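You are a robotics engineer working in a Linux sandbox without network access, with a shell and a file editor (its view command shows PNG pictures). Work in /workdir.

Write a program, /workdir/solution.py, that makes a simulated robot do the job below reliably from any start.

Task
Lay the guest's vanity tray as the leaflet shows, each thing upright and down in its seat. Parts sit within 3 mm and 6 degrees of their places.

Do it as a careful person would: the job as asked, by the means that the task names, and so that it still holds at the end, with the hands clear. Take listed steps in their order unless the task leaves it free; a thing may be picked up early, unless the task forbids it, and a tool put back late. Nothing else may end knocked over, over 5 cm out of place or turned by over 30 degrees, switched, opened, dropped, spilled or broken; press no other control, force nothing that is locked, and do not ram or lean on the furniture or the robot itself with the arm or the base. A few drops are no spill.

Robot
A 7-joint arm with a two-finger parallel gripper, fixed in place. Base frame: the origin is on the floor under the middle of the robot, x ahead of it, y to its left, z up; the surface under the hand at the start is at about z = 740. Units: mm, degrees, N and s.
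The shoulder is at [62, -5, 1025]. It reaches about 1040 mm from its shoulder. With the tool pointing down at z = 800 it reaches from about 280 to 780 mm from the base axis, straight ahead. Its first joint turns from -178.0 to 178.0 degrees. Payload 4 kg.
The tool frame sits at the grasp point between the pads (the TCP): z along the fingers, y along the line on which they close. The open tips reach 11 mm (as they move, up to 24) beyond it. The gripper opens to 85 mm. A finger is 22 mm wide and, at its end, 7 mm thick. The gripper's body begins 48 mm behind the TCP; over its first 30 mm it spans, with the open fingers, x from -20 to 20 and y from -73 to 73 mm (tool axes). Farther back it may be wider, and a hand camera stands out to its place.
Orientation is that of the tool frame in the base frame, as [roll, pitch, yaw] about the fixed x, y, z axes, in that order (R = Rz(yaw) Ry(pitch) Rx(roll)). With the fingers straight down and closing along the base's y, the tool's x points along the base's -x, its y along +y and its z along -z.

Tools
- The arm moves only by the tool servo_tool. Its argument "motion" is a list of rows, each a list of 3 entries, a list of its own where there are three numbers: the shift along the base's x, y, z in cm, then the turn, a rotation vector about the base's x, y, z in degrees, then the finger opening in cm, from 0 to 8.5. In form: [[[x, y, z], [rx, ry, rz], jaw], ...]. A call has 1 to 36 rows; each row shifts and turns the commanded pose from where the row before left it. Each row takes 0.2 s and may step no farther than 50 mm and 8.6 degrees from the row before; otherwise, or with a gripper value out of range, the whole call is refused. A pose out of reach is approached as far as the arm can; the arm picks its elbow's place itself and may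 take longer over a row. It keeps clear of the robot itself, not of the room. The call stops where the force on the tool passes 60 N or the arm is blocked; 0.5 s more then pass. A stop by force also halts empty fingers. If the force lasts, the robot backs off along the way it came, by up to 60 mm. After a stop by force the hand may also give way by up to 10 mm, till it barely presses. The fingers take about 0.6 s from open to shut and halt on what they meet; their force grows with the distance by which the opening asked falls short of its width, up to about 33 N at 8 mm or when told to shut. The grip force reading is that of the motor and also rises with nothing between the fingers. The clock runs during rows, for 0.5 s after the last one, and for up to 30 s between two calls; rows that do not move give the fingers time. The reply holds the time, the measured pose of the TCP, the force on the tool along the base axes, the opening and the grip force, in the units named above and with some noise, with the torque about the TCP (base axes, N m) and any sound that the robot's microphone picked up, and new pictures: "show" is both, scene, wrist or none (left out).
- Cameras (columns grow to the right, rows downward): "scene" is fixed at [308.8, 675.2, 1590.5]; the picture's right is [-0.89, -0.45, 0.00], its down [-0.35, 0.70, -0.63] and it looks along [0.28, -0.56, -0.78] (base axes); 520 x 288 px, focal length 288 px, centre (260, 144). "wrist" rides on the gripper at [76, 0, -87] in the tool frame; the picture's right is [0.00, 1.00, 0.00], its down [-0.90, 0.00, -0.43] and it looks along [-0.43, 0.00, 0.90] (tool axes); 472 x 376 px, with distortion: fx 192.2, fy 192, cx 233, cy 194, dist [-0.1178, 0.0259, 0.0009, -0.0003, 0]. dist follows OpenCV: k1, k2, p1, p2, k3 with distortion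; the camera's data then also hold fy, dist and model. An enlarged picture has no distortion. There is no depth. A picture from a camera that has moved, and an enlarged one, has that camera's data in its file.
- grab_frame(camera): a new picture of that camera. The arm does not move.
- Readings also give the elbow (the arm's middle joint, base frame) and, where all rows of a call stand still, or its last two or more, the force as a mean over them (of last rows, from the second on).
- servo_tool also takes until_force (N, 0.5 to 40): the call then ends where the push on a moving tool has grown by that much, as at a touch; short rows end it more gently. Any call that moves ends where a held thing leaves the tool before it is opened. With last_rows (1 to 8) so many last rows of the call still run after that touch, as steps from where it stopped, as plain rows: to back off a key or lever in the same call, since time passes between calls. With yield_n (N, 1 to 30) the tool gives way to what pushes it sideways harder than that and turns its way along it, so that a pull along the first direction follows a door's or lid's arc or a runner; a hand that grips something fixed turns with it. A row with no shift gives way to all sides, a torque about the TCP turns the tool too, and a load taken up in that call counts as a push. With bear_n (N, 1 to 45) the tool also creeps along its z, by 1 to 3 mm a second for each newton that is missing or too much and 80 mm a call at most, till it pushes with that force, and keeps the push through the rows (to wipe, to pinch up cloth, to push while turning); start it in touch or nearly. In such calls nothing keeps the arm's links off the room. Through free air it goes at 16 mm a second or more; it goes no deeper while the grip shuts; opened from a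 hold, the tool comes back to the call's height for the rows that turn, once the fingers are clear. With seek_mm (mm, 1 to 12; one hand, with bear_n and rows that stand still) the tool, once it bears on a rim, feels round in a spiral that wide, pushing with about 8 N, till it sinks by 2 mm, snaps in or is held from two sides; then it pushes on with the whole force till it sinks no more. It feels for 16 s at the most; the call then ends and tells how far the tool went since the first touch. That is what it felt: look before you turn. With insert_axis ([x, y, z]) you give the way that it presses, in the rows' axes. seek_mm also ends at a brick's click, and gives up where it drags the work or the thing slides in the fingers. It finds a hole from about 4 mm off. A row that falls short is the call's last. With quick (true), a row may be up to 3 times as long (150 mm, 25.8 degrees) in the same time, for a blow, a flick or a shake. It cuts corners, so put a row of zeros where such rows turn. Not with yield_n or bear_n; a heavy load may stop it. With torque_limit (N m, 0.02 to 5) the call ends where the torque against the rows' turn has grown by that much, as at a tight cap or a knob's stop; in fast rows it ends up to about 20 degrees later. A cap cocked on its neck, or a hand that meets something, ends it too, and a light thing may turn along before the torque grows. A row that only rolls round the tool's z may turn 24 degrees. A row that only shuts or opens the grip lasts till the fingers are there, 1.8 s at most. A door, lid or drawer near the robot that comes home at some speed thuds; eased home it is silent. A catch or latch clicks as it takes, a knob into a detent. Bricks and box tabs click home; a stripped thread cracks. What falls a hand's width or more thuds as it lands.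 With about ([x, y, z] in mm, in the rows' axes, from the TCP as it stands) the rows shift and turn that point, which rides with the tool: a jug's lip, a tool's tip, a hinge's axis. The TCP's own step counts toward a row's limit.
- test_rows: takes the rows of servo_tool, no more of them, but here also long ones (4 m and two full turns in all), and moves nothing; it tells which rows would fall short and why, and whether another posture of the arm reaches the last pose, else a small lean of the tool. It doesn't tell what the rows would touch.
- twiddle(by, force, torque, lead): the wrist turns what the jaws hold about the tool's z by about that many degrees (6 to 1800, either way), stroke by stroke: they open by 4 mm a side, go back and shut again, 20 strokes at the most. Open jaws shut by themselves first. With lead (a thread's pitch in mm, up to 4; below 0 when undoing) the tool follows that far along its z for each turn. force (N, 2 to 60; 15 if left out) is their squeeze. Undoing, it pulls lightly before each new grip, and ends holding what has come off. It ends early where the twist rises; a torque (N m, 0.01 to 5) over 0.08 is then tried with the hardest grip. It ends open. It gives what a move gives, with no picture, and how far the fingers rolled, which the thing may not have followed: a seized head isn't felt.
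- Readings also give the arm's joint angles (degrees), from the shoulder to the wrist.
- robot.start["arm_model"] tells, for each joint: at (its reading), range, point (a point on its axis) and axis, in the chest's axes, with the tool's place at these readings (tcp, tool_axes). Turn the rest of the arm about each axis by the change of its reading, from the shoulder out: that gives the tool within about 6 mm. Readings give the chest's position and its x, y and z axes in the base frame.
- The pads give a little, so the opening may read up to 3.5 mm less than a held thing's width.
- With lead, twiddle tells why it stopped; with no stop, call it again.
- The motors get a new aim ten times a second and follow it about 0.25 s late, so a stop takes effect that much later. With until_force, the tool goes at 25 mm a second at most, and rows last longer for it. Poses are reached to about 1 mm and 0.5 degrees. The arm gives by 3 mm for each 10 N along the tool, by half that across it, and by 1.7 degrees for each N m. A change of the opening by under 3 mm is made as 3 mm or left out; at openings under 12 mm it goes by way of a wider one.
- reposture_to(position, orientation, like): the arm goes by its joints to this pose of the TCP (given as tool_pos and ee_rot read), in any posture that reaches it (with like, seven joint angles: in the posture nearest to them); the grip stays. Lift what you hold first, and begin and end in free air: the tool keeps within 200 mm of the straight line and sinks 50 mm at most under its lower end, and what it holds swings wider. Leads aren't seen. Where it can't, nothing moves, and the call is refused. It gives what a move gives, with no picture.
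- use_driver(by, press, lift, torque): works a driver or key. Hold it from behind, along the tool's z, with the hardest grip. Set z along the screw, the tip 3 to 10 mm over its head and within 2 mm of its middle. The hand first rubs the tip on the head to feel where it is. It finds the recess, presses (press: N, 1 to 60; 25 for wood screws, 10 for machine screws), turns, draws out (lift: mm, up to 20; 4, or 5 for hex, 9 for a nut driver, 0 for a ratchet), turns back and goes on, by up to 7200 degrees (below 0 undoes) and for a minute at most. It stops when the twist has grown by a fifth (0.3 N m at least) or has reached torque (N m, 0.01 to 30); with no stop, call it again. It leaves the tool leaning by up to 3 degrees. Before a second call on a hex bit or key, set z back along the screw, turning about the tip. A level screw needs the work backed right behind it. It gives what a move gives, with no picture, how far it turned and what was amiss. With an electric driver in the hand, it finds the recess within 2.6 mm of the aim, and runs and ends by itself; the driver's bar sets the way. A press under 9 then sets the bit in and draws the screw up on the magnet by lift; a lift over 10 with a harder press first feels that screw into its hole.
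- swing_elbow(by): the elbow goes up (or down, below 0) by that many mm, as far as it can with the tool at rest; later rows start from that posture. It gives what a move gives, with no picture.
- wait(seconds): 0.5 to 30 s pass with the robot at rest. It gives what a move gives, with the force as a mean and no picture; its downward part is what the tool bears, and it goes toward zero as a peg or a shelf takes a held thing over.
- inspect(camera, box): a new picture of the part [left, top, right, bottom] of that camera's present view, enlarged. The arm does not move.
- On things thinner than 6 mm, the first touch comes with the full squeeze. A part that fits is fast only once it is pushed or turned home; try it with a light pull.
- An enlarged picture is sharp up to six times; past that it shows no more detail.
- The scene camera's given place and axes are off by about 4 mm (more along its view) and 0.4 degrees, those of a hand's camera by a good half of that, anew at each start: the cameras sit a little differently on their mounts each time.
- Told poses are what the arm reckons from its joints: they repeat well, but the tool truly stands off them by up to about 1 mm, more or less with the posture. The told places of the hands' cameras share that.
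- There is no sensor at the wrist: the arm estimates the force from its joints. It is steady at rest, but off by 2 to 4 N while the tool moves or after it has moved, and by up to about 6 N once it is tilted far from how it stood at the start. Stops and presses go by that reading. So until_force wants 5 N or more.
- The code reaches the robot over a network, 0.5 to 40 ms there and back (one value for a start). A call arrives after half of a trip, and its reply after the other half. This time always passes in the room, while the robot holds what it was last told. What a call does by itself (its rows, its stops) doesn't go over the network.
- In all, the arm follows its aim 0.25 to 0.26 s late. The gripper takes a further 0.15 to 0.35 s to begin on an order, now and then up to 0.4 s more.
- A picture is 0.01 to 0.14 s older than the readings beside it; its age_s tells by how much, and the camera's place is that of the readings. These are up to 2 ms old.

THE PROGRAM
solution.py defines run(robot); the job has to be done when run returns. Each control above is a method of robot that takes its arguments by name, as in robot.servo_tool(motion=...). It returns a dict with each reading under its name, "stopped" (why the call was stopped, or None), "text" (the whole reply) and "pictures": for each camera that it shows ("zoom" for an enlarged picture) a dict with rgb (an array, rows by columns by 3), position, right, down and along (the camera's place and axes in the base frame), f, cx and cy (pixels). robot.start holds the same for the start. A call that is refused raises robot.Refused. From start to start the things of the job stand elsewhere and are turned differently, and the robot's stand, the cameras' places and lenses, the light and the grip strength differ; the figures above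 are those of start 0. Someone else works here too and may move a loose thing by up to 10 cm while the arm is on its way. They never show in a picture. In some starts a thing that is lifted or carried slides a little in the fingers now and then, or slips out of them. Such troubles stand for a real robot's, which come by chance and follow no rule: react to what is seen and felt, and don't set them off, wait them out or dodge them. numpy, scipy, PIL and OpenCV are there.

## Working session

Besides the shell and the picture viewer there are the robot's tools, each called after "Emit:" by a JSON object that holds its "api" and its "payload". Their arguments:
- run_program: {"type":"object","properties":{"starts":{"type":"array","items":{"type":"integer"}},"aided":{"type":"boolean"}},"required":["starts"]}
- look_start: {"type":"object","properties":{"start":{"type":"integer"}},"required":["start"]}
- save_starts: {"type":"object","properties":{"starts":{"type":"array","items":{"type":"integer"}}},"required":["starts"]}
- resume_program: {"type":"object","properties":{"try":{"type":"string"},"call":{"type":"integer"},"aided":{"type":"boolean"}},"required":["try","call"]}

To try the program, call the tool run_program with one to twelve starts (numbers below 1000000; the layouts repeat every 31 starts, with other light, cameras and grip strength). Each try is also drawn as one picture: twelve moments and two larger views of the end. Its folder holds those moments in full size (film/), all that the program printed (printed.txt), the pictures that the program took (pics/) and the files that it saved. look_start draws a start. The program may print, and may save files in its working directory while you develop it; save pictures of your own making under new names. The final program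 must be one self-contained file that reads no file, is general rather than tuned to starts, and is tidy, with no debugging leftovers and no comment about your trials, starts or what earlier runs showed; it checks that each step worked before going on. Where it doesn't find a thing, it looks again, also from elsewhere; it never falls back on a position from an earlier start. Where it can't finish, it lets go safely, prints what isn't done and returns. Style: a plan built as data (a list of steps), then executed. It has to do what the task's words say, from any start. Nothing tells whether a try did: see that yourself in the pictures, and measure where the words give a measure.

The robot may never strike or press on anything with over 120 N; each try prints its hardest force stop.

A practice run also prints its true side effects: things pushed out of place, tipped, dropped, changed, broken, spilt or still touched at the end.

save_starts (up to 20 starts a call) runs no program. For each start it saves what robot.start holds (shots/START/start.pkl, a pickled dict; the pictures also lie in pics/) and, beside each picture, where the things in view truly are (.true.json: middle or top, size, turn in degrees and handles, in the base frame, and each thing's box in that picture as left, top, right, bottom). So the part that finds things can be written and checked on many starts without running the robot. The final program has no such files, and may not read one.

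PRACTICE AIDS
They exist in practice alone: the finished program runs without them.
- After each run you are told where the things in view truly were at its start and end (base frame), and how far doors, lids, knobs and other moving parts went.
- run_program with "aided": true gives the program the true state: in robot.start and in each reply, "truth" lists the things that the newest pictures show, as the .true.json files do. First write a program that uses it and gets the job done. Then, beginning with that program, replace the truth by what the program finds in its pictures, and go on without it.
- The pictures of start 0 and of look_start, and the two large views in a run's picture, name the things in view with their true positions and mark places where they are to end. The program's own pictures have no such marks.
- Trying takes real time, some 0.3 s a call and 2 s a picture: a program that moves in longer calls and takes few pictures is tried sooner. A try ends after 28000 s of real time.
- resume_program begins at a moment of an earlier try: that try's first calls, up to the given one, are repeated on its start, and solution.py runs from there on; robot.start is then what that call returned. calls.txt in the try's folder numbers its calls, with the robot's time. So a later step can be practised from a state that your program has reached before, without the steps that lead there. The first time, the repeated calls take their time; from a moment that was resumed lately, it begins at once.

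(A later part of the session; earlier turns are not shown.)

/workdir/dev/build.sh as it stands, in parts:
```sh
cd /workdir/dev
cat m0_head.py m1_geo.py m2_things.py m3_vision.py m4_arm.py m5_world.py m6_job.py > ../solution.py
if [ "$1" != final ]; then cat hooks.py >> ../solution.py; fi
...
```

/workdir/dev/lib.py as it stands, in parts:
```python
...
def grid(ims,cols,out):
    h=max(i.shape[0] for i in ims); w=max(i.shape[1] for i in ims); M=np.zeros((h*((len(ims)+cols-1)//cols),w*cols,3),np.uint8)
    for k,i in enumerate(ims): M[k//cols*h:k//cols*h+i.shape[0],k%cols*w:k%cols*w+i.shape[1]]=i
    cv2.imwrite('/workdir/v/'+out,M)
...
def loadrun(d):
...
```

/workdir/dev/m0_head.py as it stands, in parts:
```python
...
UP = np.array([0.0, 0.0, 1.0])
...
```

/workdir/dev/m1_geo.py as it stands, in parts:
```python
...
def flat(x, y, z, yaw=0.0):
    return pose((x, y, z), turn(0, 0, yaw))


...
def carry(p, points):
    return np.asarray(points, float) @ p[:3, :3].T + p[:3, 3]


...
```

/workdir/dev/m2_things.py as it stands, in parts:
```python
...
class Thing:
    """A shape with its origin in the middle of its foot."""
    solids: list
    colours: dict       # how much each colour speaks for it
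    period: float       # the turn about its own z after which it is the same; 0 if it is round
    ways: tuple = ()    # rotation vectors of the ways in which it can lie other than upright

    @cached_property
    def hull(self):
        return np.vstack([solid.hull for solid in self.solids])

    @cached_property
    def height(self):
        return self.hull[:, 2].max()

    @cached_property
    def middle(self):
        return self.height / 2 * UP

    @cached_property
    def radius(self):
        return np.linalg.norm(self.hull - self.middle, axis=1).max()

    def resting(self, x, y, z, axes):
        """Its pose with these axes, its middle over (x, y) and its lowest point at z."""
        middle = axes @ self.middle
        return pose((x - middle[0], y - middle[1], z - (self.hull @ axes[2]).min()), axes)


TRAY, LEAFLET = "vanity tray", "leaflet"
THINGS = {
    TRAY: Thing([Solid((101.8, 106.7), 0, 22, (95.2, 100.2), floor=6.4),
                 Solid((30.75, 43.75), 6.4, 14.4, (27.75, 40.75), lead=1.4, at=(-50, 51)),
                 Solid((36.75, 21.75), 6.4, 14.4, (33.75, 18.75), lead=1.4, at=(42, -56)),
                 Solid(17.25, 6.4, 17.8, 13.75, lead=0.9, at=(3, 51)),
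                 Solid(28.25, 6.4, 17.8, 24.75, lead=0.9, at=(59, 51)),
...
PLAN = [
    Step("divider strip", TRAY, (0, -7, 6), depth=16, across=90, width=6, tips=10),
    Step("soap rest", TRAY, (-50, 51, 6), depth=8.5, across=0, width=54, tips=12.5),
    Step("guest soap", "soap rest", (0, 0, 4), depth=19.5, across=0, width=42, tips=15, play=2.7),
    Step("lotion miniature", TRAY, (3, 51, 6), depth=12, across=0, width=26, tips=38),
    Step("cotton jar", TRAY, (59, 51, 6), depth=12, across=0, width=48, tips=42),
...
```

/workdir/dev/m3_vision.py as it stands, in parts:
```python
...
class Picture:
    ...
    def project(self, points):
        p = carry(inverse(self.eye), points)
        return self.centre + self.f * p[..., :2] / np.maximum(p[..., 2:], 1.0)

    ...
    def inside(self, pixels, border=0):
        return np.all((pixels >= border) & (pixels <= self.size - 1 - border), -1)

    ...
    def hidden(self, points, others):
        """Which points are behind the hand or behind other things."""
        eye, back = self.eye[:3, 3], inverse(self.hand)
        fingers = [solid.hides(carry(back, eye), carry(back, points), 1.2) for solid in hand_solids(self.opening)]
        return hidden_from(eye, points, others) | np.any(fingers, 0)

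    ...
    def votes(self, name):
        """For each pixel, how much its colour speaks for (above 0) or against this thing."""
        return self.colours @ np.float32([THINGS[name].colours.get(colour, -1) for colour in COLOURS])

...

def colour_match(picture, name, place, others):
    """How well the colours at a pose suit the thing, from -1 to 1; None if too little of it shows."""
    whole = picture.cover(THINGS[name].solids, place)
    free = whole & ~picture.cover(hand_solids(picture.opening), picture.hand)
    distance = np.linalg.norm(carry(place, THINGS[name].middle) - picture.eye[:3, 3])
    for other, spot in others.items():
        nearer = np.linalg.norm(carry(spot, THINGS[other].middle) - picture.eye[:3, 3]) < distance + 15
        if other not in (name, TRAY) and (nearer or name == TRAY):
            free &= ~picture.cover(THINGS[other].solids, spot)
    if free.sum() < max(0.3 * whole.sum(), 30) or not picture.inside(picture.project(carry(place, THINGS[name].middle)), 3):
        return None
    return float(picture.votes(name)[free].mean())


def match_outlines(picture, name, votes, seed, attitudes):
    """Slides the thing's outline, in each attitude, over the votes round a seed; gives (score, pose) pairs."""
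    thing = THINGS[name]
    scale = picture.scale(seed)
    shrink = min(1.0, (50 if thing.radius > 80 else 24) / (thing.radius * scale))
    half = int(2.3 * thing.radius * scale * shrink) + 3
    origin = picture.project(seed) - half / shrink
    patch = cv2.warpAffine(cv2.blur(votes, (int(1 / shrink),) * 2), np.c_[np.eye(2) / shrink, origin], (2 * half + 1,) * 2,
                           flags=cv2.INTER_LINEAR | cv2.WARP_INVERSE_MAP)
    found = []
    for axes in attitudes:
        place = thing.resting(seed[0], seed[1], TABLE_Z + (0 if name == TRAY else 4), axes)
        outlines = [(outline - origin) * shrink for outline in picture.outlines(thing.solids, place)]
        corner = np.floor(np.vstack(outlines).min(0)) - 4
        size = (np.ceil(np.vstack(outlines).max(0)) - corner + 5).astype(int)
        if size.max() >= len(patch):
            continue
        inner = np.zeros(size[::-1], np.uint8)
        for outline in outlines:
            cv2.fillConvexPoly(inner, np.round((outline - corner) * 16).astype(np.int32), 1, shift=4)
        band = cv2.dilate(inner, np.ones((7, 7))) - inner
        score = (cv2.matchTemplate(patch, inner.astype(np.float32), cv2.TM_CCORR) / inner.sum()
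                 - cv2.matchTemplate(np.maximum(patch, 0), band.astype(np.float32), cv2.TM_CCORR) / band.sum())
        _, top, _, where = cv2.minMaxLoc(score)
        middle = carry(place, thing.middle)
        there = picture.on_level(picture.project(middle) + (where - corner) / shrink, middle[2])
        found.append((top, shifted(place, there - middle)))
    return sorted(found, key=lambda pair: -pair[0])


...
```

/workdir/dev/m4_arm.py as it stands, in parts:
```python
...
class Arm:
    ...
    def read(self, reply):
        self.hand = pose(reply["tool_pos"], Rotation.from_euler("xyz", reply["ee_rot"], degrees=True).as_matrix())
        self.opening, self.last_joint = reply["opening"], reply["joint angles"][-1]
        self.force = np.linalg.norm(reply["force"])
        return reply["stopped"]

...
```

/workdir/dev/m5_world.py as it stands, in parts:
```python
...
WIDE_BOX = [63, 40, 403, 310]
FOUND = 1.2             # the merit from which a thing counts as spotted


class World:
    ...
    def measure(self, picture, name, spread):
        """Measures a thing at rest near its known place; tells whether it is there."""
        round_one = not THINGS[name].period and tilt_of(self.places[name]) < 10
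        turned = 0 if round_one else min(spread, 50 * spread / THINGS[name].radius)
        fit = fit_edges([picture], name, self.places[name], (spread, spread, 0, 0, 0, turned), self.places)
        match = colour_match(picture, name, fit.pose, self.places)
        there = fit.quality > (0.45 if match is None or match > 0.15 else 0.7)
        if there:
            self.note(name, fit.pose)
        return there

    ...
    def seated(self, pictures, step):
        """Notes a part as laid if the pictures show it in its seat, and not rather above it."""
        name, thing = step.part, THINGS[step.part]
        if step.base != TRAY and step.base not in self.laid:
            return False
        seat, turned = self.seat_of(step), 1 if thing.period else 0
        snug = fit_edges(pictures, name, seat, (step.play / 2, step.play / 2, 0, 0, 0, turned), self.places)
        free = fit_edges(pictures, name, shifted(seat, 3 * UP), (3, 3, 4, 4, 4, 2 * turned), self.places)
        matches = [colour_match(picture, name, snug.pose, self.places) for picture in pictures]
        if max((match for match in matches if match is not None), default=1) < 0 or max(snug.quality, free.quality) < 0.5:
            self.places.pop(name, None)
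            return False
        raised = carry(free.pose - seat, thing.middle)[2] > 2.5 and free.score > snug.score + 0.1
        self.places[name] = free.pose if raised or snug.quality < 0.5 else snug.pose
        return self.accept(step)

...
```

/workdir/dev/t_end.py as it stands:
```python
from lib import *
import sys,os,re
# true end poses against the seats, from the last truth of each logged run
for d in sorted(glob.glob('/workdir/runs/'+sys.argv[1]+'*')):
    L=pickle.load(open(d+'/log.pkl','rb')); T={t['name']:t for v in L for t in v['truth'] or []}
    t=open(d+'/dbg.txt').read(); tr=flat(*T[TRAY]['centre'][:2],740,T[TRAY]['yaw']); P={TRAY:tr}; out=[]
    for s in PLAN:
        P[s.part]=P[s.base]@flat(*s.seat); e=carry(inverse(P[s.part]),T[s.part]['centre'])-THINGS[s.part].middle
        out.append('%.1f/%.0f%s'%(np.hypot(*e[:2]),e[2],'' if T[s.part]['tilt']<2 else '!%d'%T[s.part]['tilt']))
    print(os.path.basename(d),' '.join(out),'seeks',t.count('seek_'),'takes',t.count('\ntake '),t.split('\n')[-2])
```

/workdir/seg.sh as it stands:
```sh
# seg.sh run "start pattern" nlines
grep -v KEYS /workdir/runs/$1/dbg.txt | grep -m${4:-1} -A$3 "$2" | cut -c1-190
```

View /workdir/v/a.png

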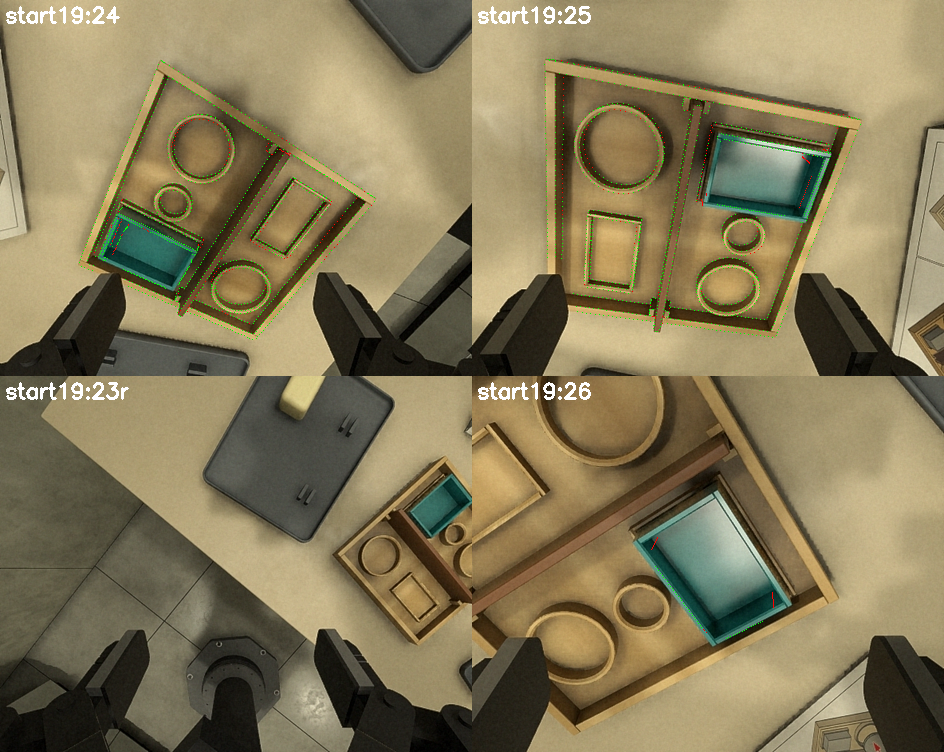

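```bash
cd /workdir/dev; cat > t_cm.py <<'EOF'
from lib import *
import sys,collections
def core(thing):
    return np.vstack([(s.hull-(s.at+(s.z0+s.z1)/2*UP))*k+(s.at+(s.z0+s.z1)/2*UP) for s in thing.solids for k in (0.85,0.5)])
def cm2(picture,name,place,others):
    points=carry(place,core(THINGS[name])); pixels=picture.project(points)
    seen=picture.inside(pixels)&~picture.hidden(points,{o:p for o,p in others.items() if o!=name})
    if seen.mean()<0.25: return None
    c,r=np.round(pixels[seen]).astype(int).T
    return float(picture.votes(name)[r,c].mean())
R=collections.defaultdict(list)
for d in sorted(glob.glob('/workdir/runs/01[13]*')):
    L=loadrun(d.split('/')[-1]); T={}
    for v in L:
        T.update(v['T'])
        if 'review' not in v['stack'] or not v['fits']: continue
        tray=v['fits'][0][1]; P={TRAY:tray}; there={}
        for s in PLAN:
            P[s.part]=P[s.base]@flat(*s.seat)
            there[s.part]=s.part in T and np.linalg.norm(carry(P[s.part],THINGS[s.part].middle)-T[s.part]['centre'])<6
        oth={n:p for n,p in P.items() if n==TRAY or there[n]}
        for s in PLAN:
            if s.base!=TRAY and not there[s.base]: continue
            if any(o.base==s.part and there[o.part] for o in PLAN): continue
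            R[s.part,there[s.part]].append((colour_match(v['P'],s.part,P[s.part],oth),cm2(v['P'],s.part,P[s.part],oth)))
        R[TRAY,True].append((colour_match(v['P'],TRAY,tray,oth),cm2(v['P'],TRAY,tray,oth)))
for k in sorted(R):
    o=''
    for j in (0,1):
        a=[x[j] for x in R[k] if x[j] is not None]
        o+=f"  none {len(R[k])-len(a):3d} "+(str(np.round(np.percentile(a,[0,5,50,95,100]),2)) if a else '')
    print(k,len(R[k]),o)
EOF
time python3 t_cm.py
```

```text
('cotton jar', np.False_) 218   none   0 [-1.   -0.99 -0.99 -0.93 -0.9 ]  none   0 [-1.   -0.99 -0.99 -0.96 -0.94]
('cotton jar', np.True_) 28   none   0 [0.35 0.39 0.56 0.78 0.78]  none   0 [0.34 0.38 0.66 0.79 0.81]
('divider strip', np.False_) 2   none   0 [0.35 0.37 0.58 0.79 0.82]  none   0 [0.41 0.44 0.69 0.93 0.96]
('divider strip', np.True_) 390   none   0 [0.2  0.28 0.54 0.87 0.91]  none   0 [0.15 0.32 0.68 0.98 1.  ]
('guest soap', np.False_) 52   none  52   none   0 [-1.   -1.   -0.99 -0.98 -0.98]
('guest soap', np.True_) 298   none 298   none   0 [-0.18  0.8   0.9   0.94  0.97]
('jar stopper', np.False_) 28   none   0 [-0.98 -0.98 -0.95 -0.89 -0.88]  none   0 [-1.   -0.99 -0.97 -0.89 -0.82]
('jar stopper', np.True_) 146   none   0 [0.69 0.73 0.83 0.93 0.95]  none   0 [0.96 0.98 0.99 1.   1.  ]
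('lotion miniature', np.False_) 118   none   0 [-1.   -1.   -0.99 -0.92 -0.9 ]  none   0 [-1.   -1.   -0.99 -0.9  -0.85]
('lotion miniature', np.True_) 274   none   0 [-0.04  0.11  0.4   0.68  0.75]  none   0 [-0.01  0.16  0.46  0.73  0.81]
('pumice stone', np.False_) 222   none   0 [-1.   -1.   -1.   -0.99 -0.99]  none   0 [-1.   -1.   -1.   -0.99 -0.99]
('pumice stone', np.True_) 170   none   0 [0.31 0.32 0.4  0.7  0.72]  none   0 [0.68 0.69 0.79 0.95 0.97]
('rinsing cup', np.False_) 254   none   0 [-1.   -1.   -0.99 -0.94 -0.93]  none   0 [-1.   -1.   -0.99 -0.98 -0.97]
('rinsing cup', np.True_) 138   none   0 [-0.2  -0.17  0.09  0.33  0.37]  none   0 [-0.31 -0.25  0.13  0.43  0.53]
('soap rest', np.False_) 42   none   0 [-1.   -1.   -1.   -1.   -0.99]  none   0 [-1.   -1.   -1.   -1.   -0.99]
('soap rest', np.True_) 52   none   0 [0.59 0.62 0.67 0.73 0.79]  none   0 [0.66 0.7  0.89 0.93 0.93]
('vanity tray', True) 392   none   0 [0.57 0.66 0.82 0.92 0.95]  none  61 [0.28 0.54 0.88 0.96 0.98]
real	0m51.490s
user	0m50.250s
sys	0m0.767s
```

```bash
cd /workdir/dev; python3 - <<'EOF'
import re
s=open('m3_vision.py').read()
a=s.index('def colour_match'); b=s.index('def match_outlines')
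s=s[:a]+'''def colour_match(pictures, name, place, others):
    """How well the colours at a pose suit the thing, from -1 to 1; 0.5 if too little of it shows to tell."""
    points, votes = carry(place, THINGS[name].core), []
    for picture in pictures:
        pixels = picture.project(points)
        seen = picture.inside(pixels) & ~picture.hidden(points, {other: p for other, p in others.items() if other != name})
        columns, rows = np.round(pixels[seen]).astype(int).T
        votes += list(picture.votes(name)[rows, columns])
    return np.mean(votes) if len(votes) > len(points) / 4 else 0.5


'''+s[b:]
open('m3_vision.py','w').write(s)
s=open('m2_things.py').read()
s=s.replace('''    @cached_property
    def height(self):''','''    @cached_property
    def core(self):
        """Points spread through its body."""
        return np.vstack([share * solid.hull + (1 - share) * solid.hull.mean(0) for solid in self.solids for share in (0.5, 0.85)])

    @cached_property
    def height(self):''')
open('m2_things.py','w').write(s)
s=open('m5_world.py').read()
s=s.replace('''        match = colour_match(picture, name, fit.pose, self.places)
        there = fit.quality > (0.45 if match is None or match > 0.15 else 0.7)
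''','''        match = colour_match([picture], name, fit.pose, self.places)
        there = match > WRONG_COLOUR and fit.quality > (0.45 if match > 0.15 else 0.7)
''')
s=s.replace('''        matches = [colour_match(picture, name, snug.pose, self.places) for picture in pictures]
        if max((match for match in matches if match is not None), default=1) < 0 or max(snug.quality, free.quality) < 0.5:
''','''        if colour_match(pictures, name, snug.pose, self.places) < WRONG_COLOUR or max(snug.quality, free.quality) < 0.5:
''')
s=s.replace('''counts as spotted
''','''counts as spotted
WRONG_COLOUR = -0.6     # the colour match below which a thing is not there
''')
open('m5_world.py','w').write(s)
EOF
cd ..; bash seg.sh 013_start1 "^lay guest soap" 60 | grep -v "^  #.*pic" | cut -c1-160
```

```text
lay guest soap
grasp_for_seat guest soap
   -> lean 20 opening 66 target [659.4, 265.5, 750.0] yaw 90.8 tilt 0.0
approach guest soap
  #53 t=98 20 [614.3, 501.4, 904.6] [179.8, -20.0, -9.3] F [0.5, 1.0, 1.3] op 66.0  
      fit guest soap (5, 5, 0, 0, 0, 5) q=0.83/0.56 [630.1, 511.1, 739.8] yaw 79.9 tilt 0.0 by [-0.6, 0.4, 0.0]
      fit guest soap (3, 3, 0, 0, 0, 3) q=1.00/0.87 [629.8, 511.0, 744.0] yaw 79.7 tilt 0.0 by [-0.4, -0.1, 0.0]
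  #55 t=100 4 [625.0, 511.2, 803.6] [179.6, -20.0, -10.4] F [0.2, 1.8, 2.0] op 66.0  
      fit guest soap (5, 5, 0, 0, 0, 5) q=1.00/0.90 [629.4, 510.7, 744.0] yaw 79.6 tilt 0.0 by [-0.3, -0.3, 0.0]
  #57 t=102 7 until=8 [625.0, 511.9, 783.4] [-179.8, -20.0, -10.5] F [-1.0, 0.9, 2.0] op 66.0  
take guest soap
  #58 t=103 1 [625.1, 511.8, 783.4] [-179.8, -20.1, -10.6] F [-0.9, 0.8, 1.9] op 41.9  
put guest soap
  #59 t=105 6 [624.4, 512.0, 839.3] [-179.8, -20.0, -10.5] F [-0.4, 2.0, 0.5] op 41.9  
      TRUTH guest soap [630.0, 511.0, 816.0] yaw -100.0 tilt 0 [800.0, 832.0] was [630.0, 511.0, 760.0]
  #60 t=108 11 [654.2, 265.3, 839.1] [-179.9, -20.2, 0.8] F [-0.3, 0.6, -1.0] op 41.9  
      TRUTH guest soap [660.0, 265.0, 816.0] yaw -89.0 tilt 0 [799.0, 832.0] was [630.0, 511.0, 816.0]
      fit guest soap (1.2, 0.6, 0.6, 0, 0, 0.3) q=0.81/0.59 [659.2, 265.9, 799.8] yaw 90.7 tilt 0.2 by [0.5, 0.5, 0.1]
      fit guest soap (3, 0.6, 6, 0, 0, 0.3) q=0.81/0.59 [659.2, 265.9, 799.8] yaw 90.7 tilt 0.2 by [0.5, 0.5, 0.1]
      fit guest soap (5, 1, 7, 1, 10, 1) q=0.89/0.69 [657.1, 265.3, 801.9] yaw 91.8 tilt 12.9 by [-1.7, -0.1, 2.2]
      fit vanity tray (2, 2, 0, 0, 0, 0.7) q=0.92/0.65 [608.4, 214.1, 740.0] yaw -89.3 tilt 0.0 by [-0.3, -0.3, 0.0]
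  #62 t=110 8 until=10 [653.6, 265.1, 813.7] [-179.9, -20.2, 0.8] F [-0.1, 1.2, 0.2] op 41.9  
      TRUTH guest soap [659.0, 265.0, 790.0] yaw -89.0 tilt 0 [774.0, 806.0] was [660.0, 265.0, 816.0]
      fit guest soap (1.2, 0.6, 0.6, 0, 0, 0.3) q=0.90/0.69 [658.9, 265.6, 774.6] yaw 90.8 tilt 0.2 by [0.7, 0.4, 0.3]
      fit guest soap (3, 0.6, 6, 0, 0, 0.3) q=0.90/0.70 [658.9, 265.7, 774.5] yaw 90.7 tilt 0.2 by [0.7, 0.4, 0.2]
      fit guest soap (5, 1, 7, 1, 10, 1) q=0.89/0.75 [657.0, 265.8, 775.8] yaw 90.7 tilt 10.9 by [-1.1, 0.5, 1.5]
      fit vanity tray (2, 2, 0, 0, 0, 0.7) q=0.91/0.63 [608.5, 214.0, 740.0] yaw -89.2 tilt 0.0 by [0.1, -0.1, 0.0]
  #64 t=113 10 until=8 [653.7, 265.2, 795.1] [-179.9, -20.2, 0.8] F [-0.5, 0.5, -1.4] op 41.9  
      TRUTH guest soap [659.0, 266.0, 772.0] yaw -89.0 tilt 0 [755.0, 788.0] was [659.0, 265.0, 790.0]
let_go
  #65 t=114 1 [653.7, 265.2, 795.2] [-179.9, -20.2, 0.8] F [-0.4, 0.5, -0.6] op 52.1  
      TRUTH guest soap [661.0, 268.0, 766.0] yaw -89.0 tilt 0 [750.0, 782.0] was [659.0, 266.0, 772.0]
  #66 t=115 4 [654.0, 265.1, 826.8] [-179.9, -20.3, 0.8] F [0.3, -0.6, 0.7] op 52.1  
review
  #67 t=117 6 [653.7, 265.1, 905.1] [-179.9, -20.3, 0.8] F [0.3, -0.2, 1.7] op 85.1  
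  #68 t=120 13 [629.9, 180.9, 904.7] [179.9, -0.1, -58.6] F [2.0, 1.4, 1.3] op 85.1  
  #70 t=126 24 [601.0, 251.5, 905.2] [-179.8, 0.0, 101.3] F [0.2, 1.3, -0.9] op 85.1  
      fit vanity tray (3, 3, 0.7, 0.1, 0.1, 1) q=0.86/0.59 [608.8, 214.0, 740.2] yaw -89.4 tilt 0.1 by [0.3, 0.0, 0.2]
      fit vanity tray (3, 3, 0.7, 0.1, 0.1, 1) q=0.87/0.60 [608.6, 214.4, 740.0] yaw -89.3 tilt 0.1 by [0.1, 0.4, -0.0]
seated guest soap
      fit guest soap (1.4, 1.4, 0, 0, 0, 1) q=0.91/0.72 [660.3, 267.9, 750.0] yaw -89.9 tilt 0.0 by [0.9, 2.6, 0.0]
      fit guest soap (3, 3, 4, 4, 4, 2) q=0.92/0.76 [660.1, 268.3, 750.6] yaw -89.9 tilt 0.8 by [0.6, 2.9, -2.4]
   NOTE seated false guest soap
trace guest soap
  #72 t=128 9 [633.2, 283.3, 904.6] [-179.9, 0.0, 149.2] F [0.6, 1.5, -0.5] op 85.1  
  #74 t=131 13 [670.9, 297.8, 904.9] [-179.9, 0.0, 69.2] F [-0.6, 0.1, -2.1] op 85.1  
  #76 t=135 15 [691.3, 257.4, 904.6] [-179.9, 0.2, -21.0] F [0.4, 1.3, 0.6] op 85.1  
  #78 t=138 13 [655.8, 237.1, 904.5] [179.9, 0.2, -100.8] F [0.4, 1.2, 0.1] op 85.1  
      fit guest soap (5, 5, 6, 10, 10, 10) q=0.99/0.83 [660.4, 268.5, 750.2] yaw -89.4 tilt 0.8 by [0.0, 0.5, 0.2]
      fit guest soap (2, 2, 2, 3, 3, 3) q=0.99/0.83 [660.4, 268.5, 750.2] yaw -89.4 tilt 0.8 by [0.0, 0.0, -0.0]
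grasp_for_table guest soap
```

```bash
cd /workdir; bash seg.sh 013_start12 "^lay jar stopper" 75 | grep -v "^  #.*pic" | cut -c1-160
```

```text
lay jar stopper
grasp_for_seat jar stopper
   -> lean 0 opening 40 target [595.3, 76.9, 810.0] yaw 16.9 tilt 0.0
approach jar stopper
  #116 t=215 10 [539.1, -182.6, 904.1] [-179.9, 0.1, -15.0] F [-1.4, 0.7, 0.4] op 39.5  
      fit jar stopper (5, 5, 0, 0, 0, 0) q=0.86/0.51 [541.8, -180.0, 742.0] yaw 0.0 tilt 0.0 by [2.1, 1.5, 0.0]
      fit jar stopper (3, 3, 0, 0, 0, 0) q=0.87/0.50 [542.2, -180.3, 744.0] yaw 0.0 tilt 0.0 by [0.4, -0.3, 0.0]
  #118 t=217 4 [541.5, -181.2, 802.7] [180.0, 0.1, -15.0] F [0.1, 1.4, -0.3] op 39.5  
      fit jar stopper (5, 5, 0, 0, 0, 0) q=0.85/0.45 [541.9, -180.3, 744.0] yaw 0.0 tilt 0.0 by [-0.2, -0.0, 0.0]
  #120 t=219 6 until=8 [541.4, -181.1, 783.8] [180.0, 0.1, -15.1] F [-0.3, 0.9, -0.8] op 39.5  
take jar stopper
  #121 t=220 1 [541.4, -181.0, 785.2] [180.0, 0.1, -15.1] F [-1.3, 1.2, -0.4] op 16.0  
put jar stopper
  #122 t=222 9 [541.7, -180.7, 881.6] [180.0, 0.0, -15.1] F [-0.6, 0.7, -0.9] op 16.0  
      TRUTH jar stopper [543.0, -181.0, 856.0] yaw -86.0 tilt 0 [841.0, 871.0] was [543.0, -181.0, 759.0]
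  #123 t=225 12 [594.7, 77.3, 880.7] [179.8, -0.2, 1.9] F [-0.3, 0.5, 0.4] op 15.7  
      TRUTH jar stopper [594.0, 77.0, 851.0] yaw -69.0 tilt 6 [834.0, 869.0] was [543.0, -181.0, 856.0]
      SLID jar stopper [-2.1, 0.2, 4.1] tilt 6 was 0
      fit jar stopper (1.2, 0.6, 0.6, 0, 0, 0.3) q=0.79/0.47 [594.3, 76.9, 839.9] yaw 16.9 tilt 0.4 by [-0.9, -0.3, 0.4]
      fit jar stopper (3, 0.6, 6, 0, 0, 0.3) q=0.76/0.48 [593.3, 76.7, 837.3] yaw 16.9 tilt 0.4 by [-2.0, -0.5, -2.2]
      fit jar stopper (5, 1, 7, 1, 10, 1) q=0.78/0.50 [595.1, 77.0, 837.1] yaw 17.0 tilt 7.1 by [-0.1, -0.2, -2.4]
      fit vanity tray (2, 2, 0, 0, 0, 0.7) q=0.94/0.72 [542.6, 134.1, 740.0] yaw -88.1 tilt 0.0 by [-0.0, -0.3, 0.0]
  #125 t=227 6 until=10 [595.3, 77.0, 864.3] [179.8, -0.2, 1.9] F [-0.9, -0.4, -1.0] op 15.7  
      TRUTH jar stopper [595.0, 77.0, 835.0] yaw -69.0 tilt 6 [817.0, 853.0] was [594.0, 77.0, 851.0]
      fit jar stopper (1.2, 0.6, 0.6, 0, 0, 0.3) q=0.78/0.48 [594.8, 76.6, 823.0] yaw 16.9 tilt 0.4 by [-1.1, -0.3, -0.1]
      fit jar stopper (3, 0.6, 6, 0, 0, 0.3) q=0.80/0.51 [594.1, 76.5, 821.3] yaw 16.9 tilt 0.4 by [-1.8, -0.3, -1.8]
      fit jar stopper (5, 1, 7, 1, 10, 1) q=0.83/0.51 [595.5, 76.7, 820.5] yaw 17.0 tilt 6.7 by [-0.4, -0.2, -2.6]
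      fit vanity tray (2, 2, 0, 0, 0, 0.7) q=0.94/0.71 [542.7, 134.3, 740.0] yaw -88.0 tilt 0.0 by [0.1, 0.2, 0.0]
  #127 t=230 10 until=8 [596.1, 76.8, 856.6] [179.8, 0.3, 1.9] F [-0.1, -0.2, -0.3] op 15.7 stopped in row 8: 
      TRUTH jar stopper [595.0, 77.0, 827.0] yaw -69.0 tilt 5 [810.0, 845.0] was [595.0, 77.0, 835.0]
      fit jar stopper (1.2, 0.6, 0.6, 0, 0, 0.3) q=0.73/0.44 [595.0, 76.5, 815.2] yaw 16.9 tilt 0.3 by [-1.2, -0.1, -0.2]
      fit jar stopper (3, 0.6, 6, 0, 0, 0.3) q=0.73/0.46 [594.1, 76.4, 813.2] yaw 16.9 tilt 0.3 by [-2.1, -0.3, -2.2]
      fit jar stopper (5, 1, 7, 1, 10, 1) q=0.83/0.49 [595.9, 76.5, 812.9] yaw 17.0 tilt 6.3 by [-0.4, -0.2, -2.5]
      fit vanity tray (2, 2, 0, 0, 0, 0.7) q=0.94/0.73 [542.6, 134.2, 740.0] yaw -88.0 tilt 0.0 by [-0.1, -0.2, 0.0]
  #129 t=247 4 bear_=25 seek_=2.5 inser=[0, 0, -1] [593.9, 75.3, 855.0] [-179.8, -0.6, 2.7] F [1.9, 0.9, 7.0] op 16.0  
      TRUTH cotton jar [595.0, 76.0, 783.0] yaw 10.0 tilt 2 [746.0, 820.0] was [596.0, 77.0, 782.0]
      TRUTH jar stopper [593.0, 75.0, 827.0] yaw -65.0 tilt 5 [809.0, 845.0] was [595.0, 77.0, 827.0]
  #130 t=249 4 [591.2, 75.3, 862.0] [-179.9, 0.0, 1.9] F [1.1, -0.3, -0.6] op 16.0  
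      TRUTH jar stopper [590.0, 75.0, 834.0] yaw -66.0 tilt 7 [816.0, 853.0] was [593.0, 75.0, 827.0]
  #131 t=250 3 [594.0, 75.2, 866.4] [-179.9, -0.5, 2.5] F [-0.3, 0.9, -0.6] op 16.0  
      TRUTH cotton jar [596.0, 77.0, 782.0] yaw 10.0 tilt 0 [746.0, 818.0] was [595.0, 77.0, 783.0]
      TRUTH jar stopper [593.0, 75.0, 839.0] yaw -65.0 tilt 7 [820.0, 857.0] was [590.0, 75.0, 834.0]
      fit jar stopper (1.2, 0.6, 0.6, 0, 0, 0.3) q=0.80/0.52 [592.9, 74.7, 825.1] yaw 17.5 tilt 0.6 by [-1.9, -0.6, -0.1]
      fit jar stopper (3, 0.6, 6, 0, 0, 0.3) q=0.79/0.52 [592.8, 74.7, 824.9] yaw 17.5 tilt 0.6 by [-2.0, -0.6, -0.3]
      fit jar stopper (5, 1, 7, 1, 10, 1) q=0.83/0.52 [594.4, 74.8, 823.8] yaw 17.6 tilt 7.9 by [-0.4, -0.5, -1.4]
      fit vanity tray (2, 2, 0, 0, 0, 0.7) q=0.91/0.69 [542.6, 134.2, 740.0] yaw -88.1 tilt 0.0 by [0.1, 0.0, 0.0]
  #133 t=251 3 until=10 [596.8, 76.9, 864.0] [-179.9, 0.0, 2.5] F [-0.2, 0.8, -0.6] op 16.0  
      TRUTH jar stopper [596.0, 77.0, 836.0] yaw -65.0 tilt 7 [818.0, 855.0] was [593.0, 75.0, 839.0]
      fit jar stopper (1.2, 0.6, 0.6, 0, 0, 0.3) q=0.79/0.52 [595.3, 76.2, 822.7] yaw 17.5 tilt 0.1 by [-1.9, -0.7, -0.1]
      fit jar stopper (3, 0.6, 6, 0, 0, 0.3) q=0.79/0.52 [595.3, 76.3, 822.7] yaw 17.5 tilt 0.1 by [-1.9, -0.7, -0.1]
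      fit jar stopper (5, 1, 7, 1, 10, 1) q=0.83/0.52 [596.8, 76.4, 821.4] yaw 17.6 tilt 7.5 by [-0.4, -0.6, -1.4]
      fit vanity tray (2, 2, 0, 0, 0, 0.7) q=0.90/0.68 [542.7, 133.8, 740.0] yaw -88.0 tilt 0.0 by [0.0, -0.3, 0.0]
  #135 t=254 10 until=8 [596.8, 77.0, 856.2] [-179.9, 0.1, 2.5] F [-0.6, 1.0, -0.3] op 16.0 stopped in row 8: 
      TRUTH jar stopper [596.0, 77.0, 828.0] yaw -65.0 tilt 7 [810.0, 847.0] was [596.0, 77.0, 836.0]
      fit jar stopper (1.2, 0.6, 0.6, 0, 0, 0.3) q=0.77/0.47 [595.5, 76.4, 815.0] yaw 17.5 tilt 0.1 by [-1.7, -0.7, 0.0]
      fit jar stopper (3, 0.6, 6, 0, 0, 0.3) q=0.76/0.46 [595.8, 76.5, 811.1] yaw 17.5 tilt 0.1 by [-1.3, -0.6, -3.9]
      fit jar stopper (5, 1, 7, 1, 10, 1) q=0.79/0.52 [594.9, 76.3, 810.6] yaw 17.5 tilt 2.1 by [-2.2, -0.8, -4.4]
      fit vanity tray (2, 2, 0, 0, 0, 0.7) q=0.92/0.71 [542.7, 134.0, 740.0] yaw -88.0 tilt 0.0 by [0.0, 0.2, 0.0]
  #137 t=271 4 bear_=25 seek_=2.5 inser=[0, 0, -1] [597.0, 74.6, 852.9] [-179.5, -0.5, 3.4] F [0.9, 3.3, 6.4] op 15.7  
      TRUTH jar stopper [596.0, 75.0, 827.0] yaw -61.0 tilt 4 [810.0, 843.0] was [596.0, 77.0, 828.0]
      SLID jar stopper [-0.5, -0.2, -2.3] tilt 4 was 7
let_go
  #138 t=273 1 [597.0, 74.6, 852.8] [-179.5, -0.5, 3.3] F [-0.2, 1.0, -1.2] op 25.5  
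  #139 t=274 4 [594.5, 72.5, 875.7] [-179.8, 0.2, 2.5] F [-0.4, 0.9, -0.5] op 25.5  
  #140 t=275 3 [597.2, 74.9, 880.1] [-179.8, -0.3, 3.5] F [0.2, 0.8, -1.2] op 25.5  
review
  #141 t=277 3 [596.9, 75.1, 904.5] [-179.8, -0.6, 3.5] F [-0.6, 0.5, -0.9] op 84.8  
  #142 t=280 12 [559.0, 98.5, 904.6] [-179.9, 0.2, -64.5] F [-0.2, 0.3, -0.9] op 84.8  
```

```bash
cd /workdir; for s in 14 18; do grep -B22 -A6 "seek_" runs/013_start$s/dbg.txt | grep -v "^  #.*pic" | cut -c1-160; echo =======; done
```

```text
      TRUTH cotton jar [710.0, -183.0, 889.0] yaw -80.0 tilt 1 [852.0, 925.0] was [710.0, -182.0, 780.0]
  #98 t=172 12 [634.3, 59.3, 916.2] [179.7, 0.0, 41.1] F [1.3, 1.4, -3.0] op 47.4  
      TRUTH cotton jar [636.0, 60.0, 889.0] yaw -9.0 tilt 1 [852.0, 925.0] was [710.0, -183.0, 889.0]
      fit cotton jar (1.2, 0.6, 0.6, 0, 0, 0.3) q=0.87/0.57 [635.3, 60.4, 852.8] yaw 71.1 tilt 0.4 by [0.4, 1.0, 0.3]
      fit cotton jar (3, 0.6, 6, 0, 0, 0.3) q=0.86/0.57 [635.3, 60.5, 852.8] yaw 71.1 tilt 0.4 by [0.4, 1.1, 0.3]
      fit cotton jar (5, 1, 7, 1, 10, 1) q=0.88/0.65 [635.7, 60.0, 852.8] yaw 71.1 tilt 0.9 by [0.7, 0.6, 0.3]
      fit vanity tray (2, 2, 0, 0, 0, 0.7) q=0.90/0.69 [588.5, 120.8, 740.0] yaw -93.8 tilt 0.0 by [0.6, 0.3, 0.0]
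  #100 t=177 20 until=10 [634.5, 57.8, 824.9] [179.8, 0.1, 41.0] F [-0.9, 0.6, -0.5] op 47.4  
      TRUTH cotton jar [636.0, 58.0, 798.0] yaw -9.0 tilt 1 [761.0, 834.0] was [636.0, 60.0, 889.0]
      fit cotton jar (1.2, 0.6, 0.6, 0, 0, 0.3) q=0.83/0.55 [635.7, 58.7, 761.5] yaw 71.0 tilt 0.2 by [0.7, 0.8, 0.3]
      fit cotton jar (3, 0.6, 6, 0, 0, 0.3) q=0.84/0.55 [635.8, 58.7, 761.6] yaw 71.0 tilt 0.2 by [0.8, 0.8, 0.4]
      fit cotton jar (5, 1, 7, 1, 10, 1) q=0.84/0.62 [636.2, 58.4, 761.7] yaw 71.0 tilt 0.9 by [1.3, 0.5, 0.5]
      fit vanity tray (2, 2, 0, 0, 0, 0.7) q=0.89/0.66 [588.6, 120.8, 740.0] yaw -93.8 tilt 0.0 by [0.1, -0.0, 0.0]
  #102 t=180 11 until=8 [634.3, 57.1, 817.6] [179.8, 0.1, 41.0] F [-0.5, 1.2, -1.2] op 47.4 stopped in row 7: 
      TRUTH cotton jar [636.0, 58.0, 790.0] yaw -9.0 tilt 1 [754.0, 827.0] was [636.0, 58.0, 798.0]
      fit cotton jar (1.2, 0.6, 0.6, 0, 0, 0.3) q=0.80/0.51 [635.5, 57.9, 753.9] yaw 71.0 tilt 0.2 by [0.7, 0.7, -0.0]
      fit cotton jar (3, 0.6, 6, 0, 0, 0.3) q=0.80/0.50 [635.5, 57.9, 753.9] yaw 71.0 tilt 0.2 by [0.8, 0.7, 0.0]
      fit cotton jar (5, 1, 7, 1, 10, 1) q=0.83/0.58 [636.4, 57.9, 754.2] yaw 71.0 tilt 1.0 by [1.6, 0.7, 0.3]
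      fit vanity tray (2, 2, 0, 0, 0, 0.7) q=0.84/0.60 [588.8, 120.6, 740.0] yaw -93.8 tilt 0.0 by [0.2, -0.2, 0.0]
  #104 t=198 4 bear_=10 seek_=2.5 inser=[0, 0, -1] [636.8, 53.4, 808.6] [179.6, -0.3, 40.7] F [3.5, 2.5, 4.7] op 46.4  
      TRUTH vanity tray [592.0, 117.0, 751.0] yaw -95.0 tilt 0 [740.0, 762.0] was [588.0, 120.0, 751.0]
      TRUTH divider strip [585.0, 118.0, 764.0] yaw -96.0 tilt 0 [746.0, 782.0] was [581.0, 121.0, 764.0]
      TRUTH soap rest [648.0, 163.0, 758.0] yaw -95.0 tilt 0 [746.0, 770.0] was [643.0, 167.0, 758.0]
      TRUTH guest soap [648.0, 163.0, 766.0] yaw -96.0 tilt 0 [750.0, 782.0] was [643.0, 167.0, 766.0]
      TRUTH lotion miniature [643.0, 110.0, 787.0] yaw -71.0 tilt 0 [746.0, 828.0] was [640.0, 114.0, 787.0]
      TRUTH cotton jar [637.0, 53.0, 782.0] yaw -5.0 tilt 0 [746.0, 818.0] was [636.0, 58.0, 790.0]
=======
      TRUTH cotton jar [735.0, -209.0, 881.0] yaw -84.0 tilt 1 [844.0, 918.0] was [745.0, -212.0, 780.0]
  #106 t=182 16 [709.5, 36.3, 908.2] [179.9, -5.2, 53.6] F [-1.5, -1.1, -2.0] op 47.5  
      TRUTH cotton jar [711.0, 37.0, 881.0] yaw 14.0 tilt 1 [844.0, 917.0] was [735.0, -209.0, 881.0]
      fit cotton jar (1.2, 0.6, 0.6, 0, 0, 0.3) q=0.71/0.47 [710.5, 38.0, 844.1] yaw 98.7 tilt 0.1 by [0.3, 0.9, -0.4]
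      fit cotton jar (3, 0.6, 6, 0, 0, 0.3) q=0.71/0.47 [710.5, 37.9, 844.0] yaw 98.6 tilt 0.1 by [0.3, 0.8, -0.5]
      fit cotton jar (5, 1, 7, 1, 10, 1) q=0.71/0.50 [710.8, 37.6, 844.2] yaw 98.6 tilt 0.6 by [0.6, 0.5, -0.3]
      fit vanity tray (2, 2, 0, 0, 0, 0.7) q=0.87/0.63 [650.8, 86.7, 740.0] yaw -81.4 tilt 0.0 by [0.3, -0.1, 0.0]
  #108 t=186 19 until=10 [709.4, 34.5, 827.8] [179.9, -5.2, 53.5] F [-1.1, 0.2, 0.4] op 47.5  
      TRUTH cotton jar [711.0, 36.0, 801.0] yaw 14.0 tilt 1 [764.0, 837.0] was [711.0, 37.0, 881.0]
      fit cotton jar (1.2, 0.6, 0.6, 0, 0, 0.3) q=0.82/0.51 [710.4, 36.1, 763.9] yaw 98.6 tilt 0.1 by [0.3, 0.8, -0.2]
      fit cotton jar (3, 0.6, 6, 0, 0, 0.3) q=0.82/0.51 [710.4, 36.1, 763.9] yaw 98.6 tilt 0.1 by [0.3, 0.8, -0.2]
      fit cotton jar (5, 1, 7, 1, 10, 1) q=0.82/0.56 [710.8, 35.8, 764.0] yaw 98.5 tilt 0.7 by [0.7, 0.5, -0.1]
      fit vanity tray (2, 2, 0, 0, 0, 0.7) q=0.85/0.61 [650.7, 86.4, 740.0] yaw -81.4 tilt 0.0 by [-0.0, -0.3, 0.0]
  #110 t=189 12 until=8 [709.4, 34.5, 817.3] [179.9, -5.2, 53.5] F [0.0, 1.0, 0.4] op 47.5 stopped in row 9: 
      TRUTH cotton jar [711.0, 36.0, 790.0] yaw 14.0 tilt 1 [753.0, 827.0] was [711.0, 36.0, 801.0]
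      fit cotton jar (1.2, 0.6, 0.6, 0, 0, 0.3) q=0.81/0.49 [710.5, 36.4, 753.6] yaw 98.6 tilt 0.1 by [0.4, 1.1, 0.0]
      fit cotton jar (3, 0.6, 6, 0, 0, 0.3) q=0.80/0.49 [710.5, 36.4, 753.6] yaw 98.6 tilt 0.1 by [0.4, 1.1, 0.0]
      fit cotton jar (5, 1, 7, 1, 10, 1) q=0.81/0.55 [711.2, 36.3, 753.7] yaw 98.5 tilt 0.8 by [1.0, 1.0, 0.1]
      fit vanity tray (2, 2, 0, 0, 0, 0.7) q=0.83/0.59 [651.3, 86.3, 740.0] yaw -81.2 tilt 0.0 by [0.6, -0.0, 0.0]
  #112 t=207 4 bear_=10 seek_=2.5 inser=[0, 0, -1] [710.7, 31.3, 809.1] [179.5, -5.4, 54.1] F [3.6, 1.7, 4.6] op 47.2  
      TRUTH vanity tray [654.0, 85.0, 751.0] yaw -82.0 tilt 0 [740.0, 762.0] was [651.0, 86.0, 751.0]
      TRUTH divider strip [647.0, 85.0, 764.0] yaw 98.0 tilt 0 [746.0, 782.0] was [644.0, 85.0, 764.0]
      TRUTH soap rest [697.0, 142.0, 758.0] yaw -82.0 tilt 0 [746.0, 770.0] was [694.0, 143.0, 758.0]
      TRUTH guest soap [698.0, 142.0, 766.0] yaw -82.0 tilt 0 [750.0, 782.0] was [694.0, 144.0, 766.0]
      TRUTH lotion miniature [706.0, 89.0, 787.0] yaw -61.0 tilt 0 [746.0, 828.0] was [703.0, 91.0, 787.0]
      TRUTH cotton jar [712.0, 33.0, 782.0] yaw 14.0 tilt 0 [746.0, 818.0] was [711.0, 36.0, 790.0]
--
      TRUTH pumice stone [578.0, -174.0, 799.0] yaw -84.0 tilt 0 [785.0, 813.0] was [578.0, -174.0, 758.0]
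  #150 t=266 10 [604.4, 37.1, 819.1] [180.0, -0.1, -82.5] F [-0.7, -0.8, -0.6] op 35.9  
      TRUTH pumice stone [604.0, 36.0, 799.0] yaw -83.0 tilt 0 [785.0, 813.0] was [578.0, -174.0, 799.0]
      fit pumice stone (1.2, 0.6, 0.6, 0, 0, 0.3) q=0.84/0.57 [604.0, 35.9, 786.2] yaw 97.5 tilt 0.2 by [-0.5, -1.1, 0.9]
      fit pumice stone (3, 0.6, 6, 0, 0, 0.3) q=0.84/0.58 [604.0, 35.8, 786.4] yaw 97.6 tilt 0.2 by [-0.4, -1.2, 1.1]
      fit pumice stone (5, 1, 7, 1, 10, 1) q=0.84/0.59 [603.9, 35.3, 787.0] yaw 97.8 tilt 1.6 by [-0.5, -1.7, 1.7]
      fit vanity tray (2, 2, 0, 0, 0, 0.7) q=0.87/0.61 [654.0, 85.1, 740.0] yaw -82.3 tilt 0.0 by [0.1, -0.7, 0.0]
  #152 t=269 8 until=10 [604.4, 37.9, 791.9] [180.0, 0.0, -82.6] F [0.4, 0.0, 1.3] op 35.9  
      TRUTH pumice stone [604.0, 37.0, 772.0] yaw -83.0 tilt 0 [758.0, 786.0] was [604.0, 36.0, 799.0]
      fit pumice stone (1.2, 0.6, 0.6, 0, 0, 0.3) q=0.91/0.67 [604.5, 36.7, 759.3] yaw 97.4 tilt 0.1 by [0.1, -1.1, 1.2]
      fit pumice stone (3, 0.6, 6, 0, 0, 0.3) q=0.93/0.67 [604.5, 36.6, 759.6] yaw 97.4 tilt 0.1 by [0.1, -1.3, 1.5]
      fit pumice stone (5, 1, 7, 1, 10, 1) q=0.91/0.68 [604.7, 36.7, 759.6] yaw 97.4 tilt 0.5 by [0.3, -1.2, 1.5]
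      fit vanity tray (2, 2, 0, 0, 0, 0.7) q=0.86/0.62 [654.1, 85.6, 740.0] yaw -82.3 tilt 0.0 by [0.2, 0.5, 0.0]
  #154 t=271 10 until=8 [605.0, 37.2, 784.5] [-179.8, 0.2, -82.4] F [-0.8, 1.8, 1.2] op 35.9 stopped in row 8: 
      TRUTH pumice stone [605.0, 36.0, 765.0] yaw -82.0 tilt 0 [751.0, 779.0] was [604.0, 37.0, 772.0]
      fit pumice stone (1.2, 0.6, 0.6, 0, 0, 0.3) q=0.90/0.67 [604.8, 36.5, 752.0] yaw 97.6 tilt 0.2 by [-0.3, -0.8, 1.3]
      fit pumice stone (3, 0.6, 6, 0, 0, 0.3) q=0.91/0.67 [604.9, 36.4, 752.3] yaw 97.6 tilt 0.2 by [-0.2, -1.0, 1.6]
      fit pumice stone (5, 1, 7, 1, 10, 1) q=0.88/0.69 [604.9, 35.2, 753.7] yaw 98.0 tilt 2.6 by [-0.2, -2.1, 3.0]
      fit vanity tray (2, 2, 0, 0, 0, 0.7) q=0.85/0.59 [653.9, 85.6, 740.0] yaw -82.2 tilt 0.0 by [-0.2, 0.0, 0.0]
  #156 t=289 4 bear_=10 seek_=2.5 inser=[0, 0, -1] [603.2, 34.3, 779.5] [-179.6, 0.1, -82.9] F [2.7, -3.2, 7.9] op 35.9  
      TRUTH vanity tray [654.0, 83.0, 751.0] yaw -82.0 tilt 0 [740.0, 762.0] was [654.0, 85.0, 751.0]
      TRUTH divider strip [647.0, 83.0, 764.0] yaw 98.0 tilt 0 [746.0, 782.0] was [647.0, 85.0, 764.0]
      TRUTH soap rest [697.0, 140.0, 758.0] yaw -82.0 tilt 0 [746.0, 770.0] was [697.0, 142.0, 758.0]
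      TRUTH guest soap [697.0, 140.0, 766.0] yaw -82.0 tilt 0 [750.0, 782.0] was [698.0, 142.0, 766.0]
      TRUTH lotion miniature [705.0, 87.0, 787.0] yaw -61.0 tilt 0 [746.0, 828.0] was [706.0, 89.0, 787.0]
      TRUTH cotton jar [711.0, 31.0, 782.0] yaw 14.0 tilt 0 [746.0, 818.0] was [712.0, 33.0, 782.0]
=======
```

```bash
cd /workdir/dev; cat > t_press.py <<'EOF'
import glob,re,sys,os,collections
R=collections.defaultdict(list)
good={'divider strip':746,'soap rest':746,'guest soap':750,'lotion miniature':746,'cotton jar':746,'jar stopper':810,'pumice stone':746,'rinsing cup':746}
for pre in sys.argv[1:]:
 for d in sorted(glob.glob('/workdir/runs/'+pre+'*')):
    if not os.path.exists(d+'/dbg.txt'): continue
    L=open(d+'/dbg.txt').read().split('\n'); part=None; input_=False
    for i,l in enumerate(L):
        if l.startswith('put '): part=l[4:]; input_=True; first=True
        elif l.startswith('let_go') or l.startswith('MISHAP'): input_=False
        elif input_ and first and l.startswith('  #') and 'until=8' in l:
            first=False; z=None
            for m in L[i+1:i+5]:
                if m.startswith('  #'): break
                if 'TRUTH '+part in m: z=float(re.findall(r'\[([\d.]+), [\d.]+\] was',m)[0])
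            R[part].append((os.path.basename(d)[1:].replace('_start',':'),None if z is None else z-good[part]))
for p in R:
    print(p,len(R[p]),collections.Counter(x[1] for x in R[p]),[x for x in R[p] if x[1] and x[1]>1 and p!='guest soap'])
EOF
python3 t_press.py 009 010 011 012 013; python3 t_end.py 013
```

```text
divider strip 26 Counter({0.0: 26}) []
soap rest 14 Counter({0.0: 13, 1.0: 1}) []
guest soap 14 Counter({5.0: 7, 6.0: 7}) []
lotion miniature 14 Counter({0.0: 14}) []
cotton jar 16 Counter({0.0: 13, 8.0: 2, 7.0: 1}) [('11:13', 8.0), ('13:14', 8.0), ('13:18', 7.0)]
jar stopper 16 Counter({0.0: 5, 4.0: 3, 2.0: 2, 1.0: 2, 5.0: 2, 6.0: 1, -7.0: 1}) [('11:1', 2.0), ('11:12', 4.0), ('11:14', 6.0), ('11:15', 4.0), ('13:1', 5.0), ('13:14', 5.0), ('13:15', 4.0), ('13:19', 2.0)]
pumice stone 30 Counter({0.0: 28, 6.0: 1, 5.0: 1}) [('11:11', 6.0), ('13:18', 5.0)]
rinsing cup 14 Counter({0.0: 14}) []
013_start1 1.1/0 0.9/0 1.4/0 1.3/0 1.0/0 0.1/0 1.3/-0 1.3/-0 seeks 0 takes 10 END cpu 29.6
013_start12 0.2/0 1.1/0 1.1/0 0.2/0 0.8/0 0.8/1!3 0.5/-0 0.7/-0 seeks 2 takes 9 END cpu 40.0
013_start14 0.4/0 1.1/0 0.9/0 0.7/0 1.8/0 1.0/0 0.4/-0 1.4/-0 seeks 1 takes 8 END cpu 28.1
013_start15 0.3/0 0.3/0 0.3/0 0.8/0 1.4/0 1.4/0 1.1/-0 0.5/-0 seeks 0 takes 8 END cpu 27.3
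013_start16 0.1/0 0.9/0 0.9/0 1.3/0 1.4/0 1.4/0 1.3/-0 0.9/-0 seeks 0 takes 8 END cpu 25.8
013_start17 0.0/0 0.0/0 0.0/0 0.0/0 1.0/0 1.4/0 1.0/-0 0.0/-0 seeks 0 takes 8 END cpu 26.5
013_start18 1.0/0 0.7/0 0.6/0 0.1/0 1.8/0 1.0/0 1.4/-0 0.5/-0 seeks 2 takes 10 END cpu 39.5
013_start19 1.1/0 0.8/0 270.7/-6 0.8/0 1.6/0 2.3/0 0.3/-0 0.7/-0 seeks 1 takes 9 END cpu 42.1
```

```bash
cd /workdir/dev; cat > t_z.py <<'EOF'
from lib import *
ims=[]
for r,ns in (('013_start14',(101,103)),('013_start18',(153,155))):
    L=loadrun(r)
    for v in L:
        if v['n'] in ns:
            ims.append(cv2.resize(v['P'].rgb[:,:,::-1],None,fx=1.6,fy=1.6,interpolation=cv2.INTER_CUBIC))
grid(ims,2,'a.png')
EOF
python3 t_z.py
```

```text
(no output)
```

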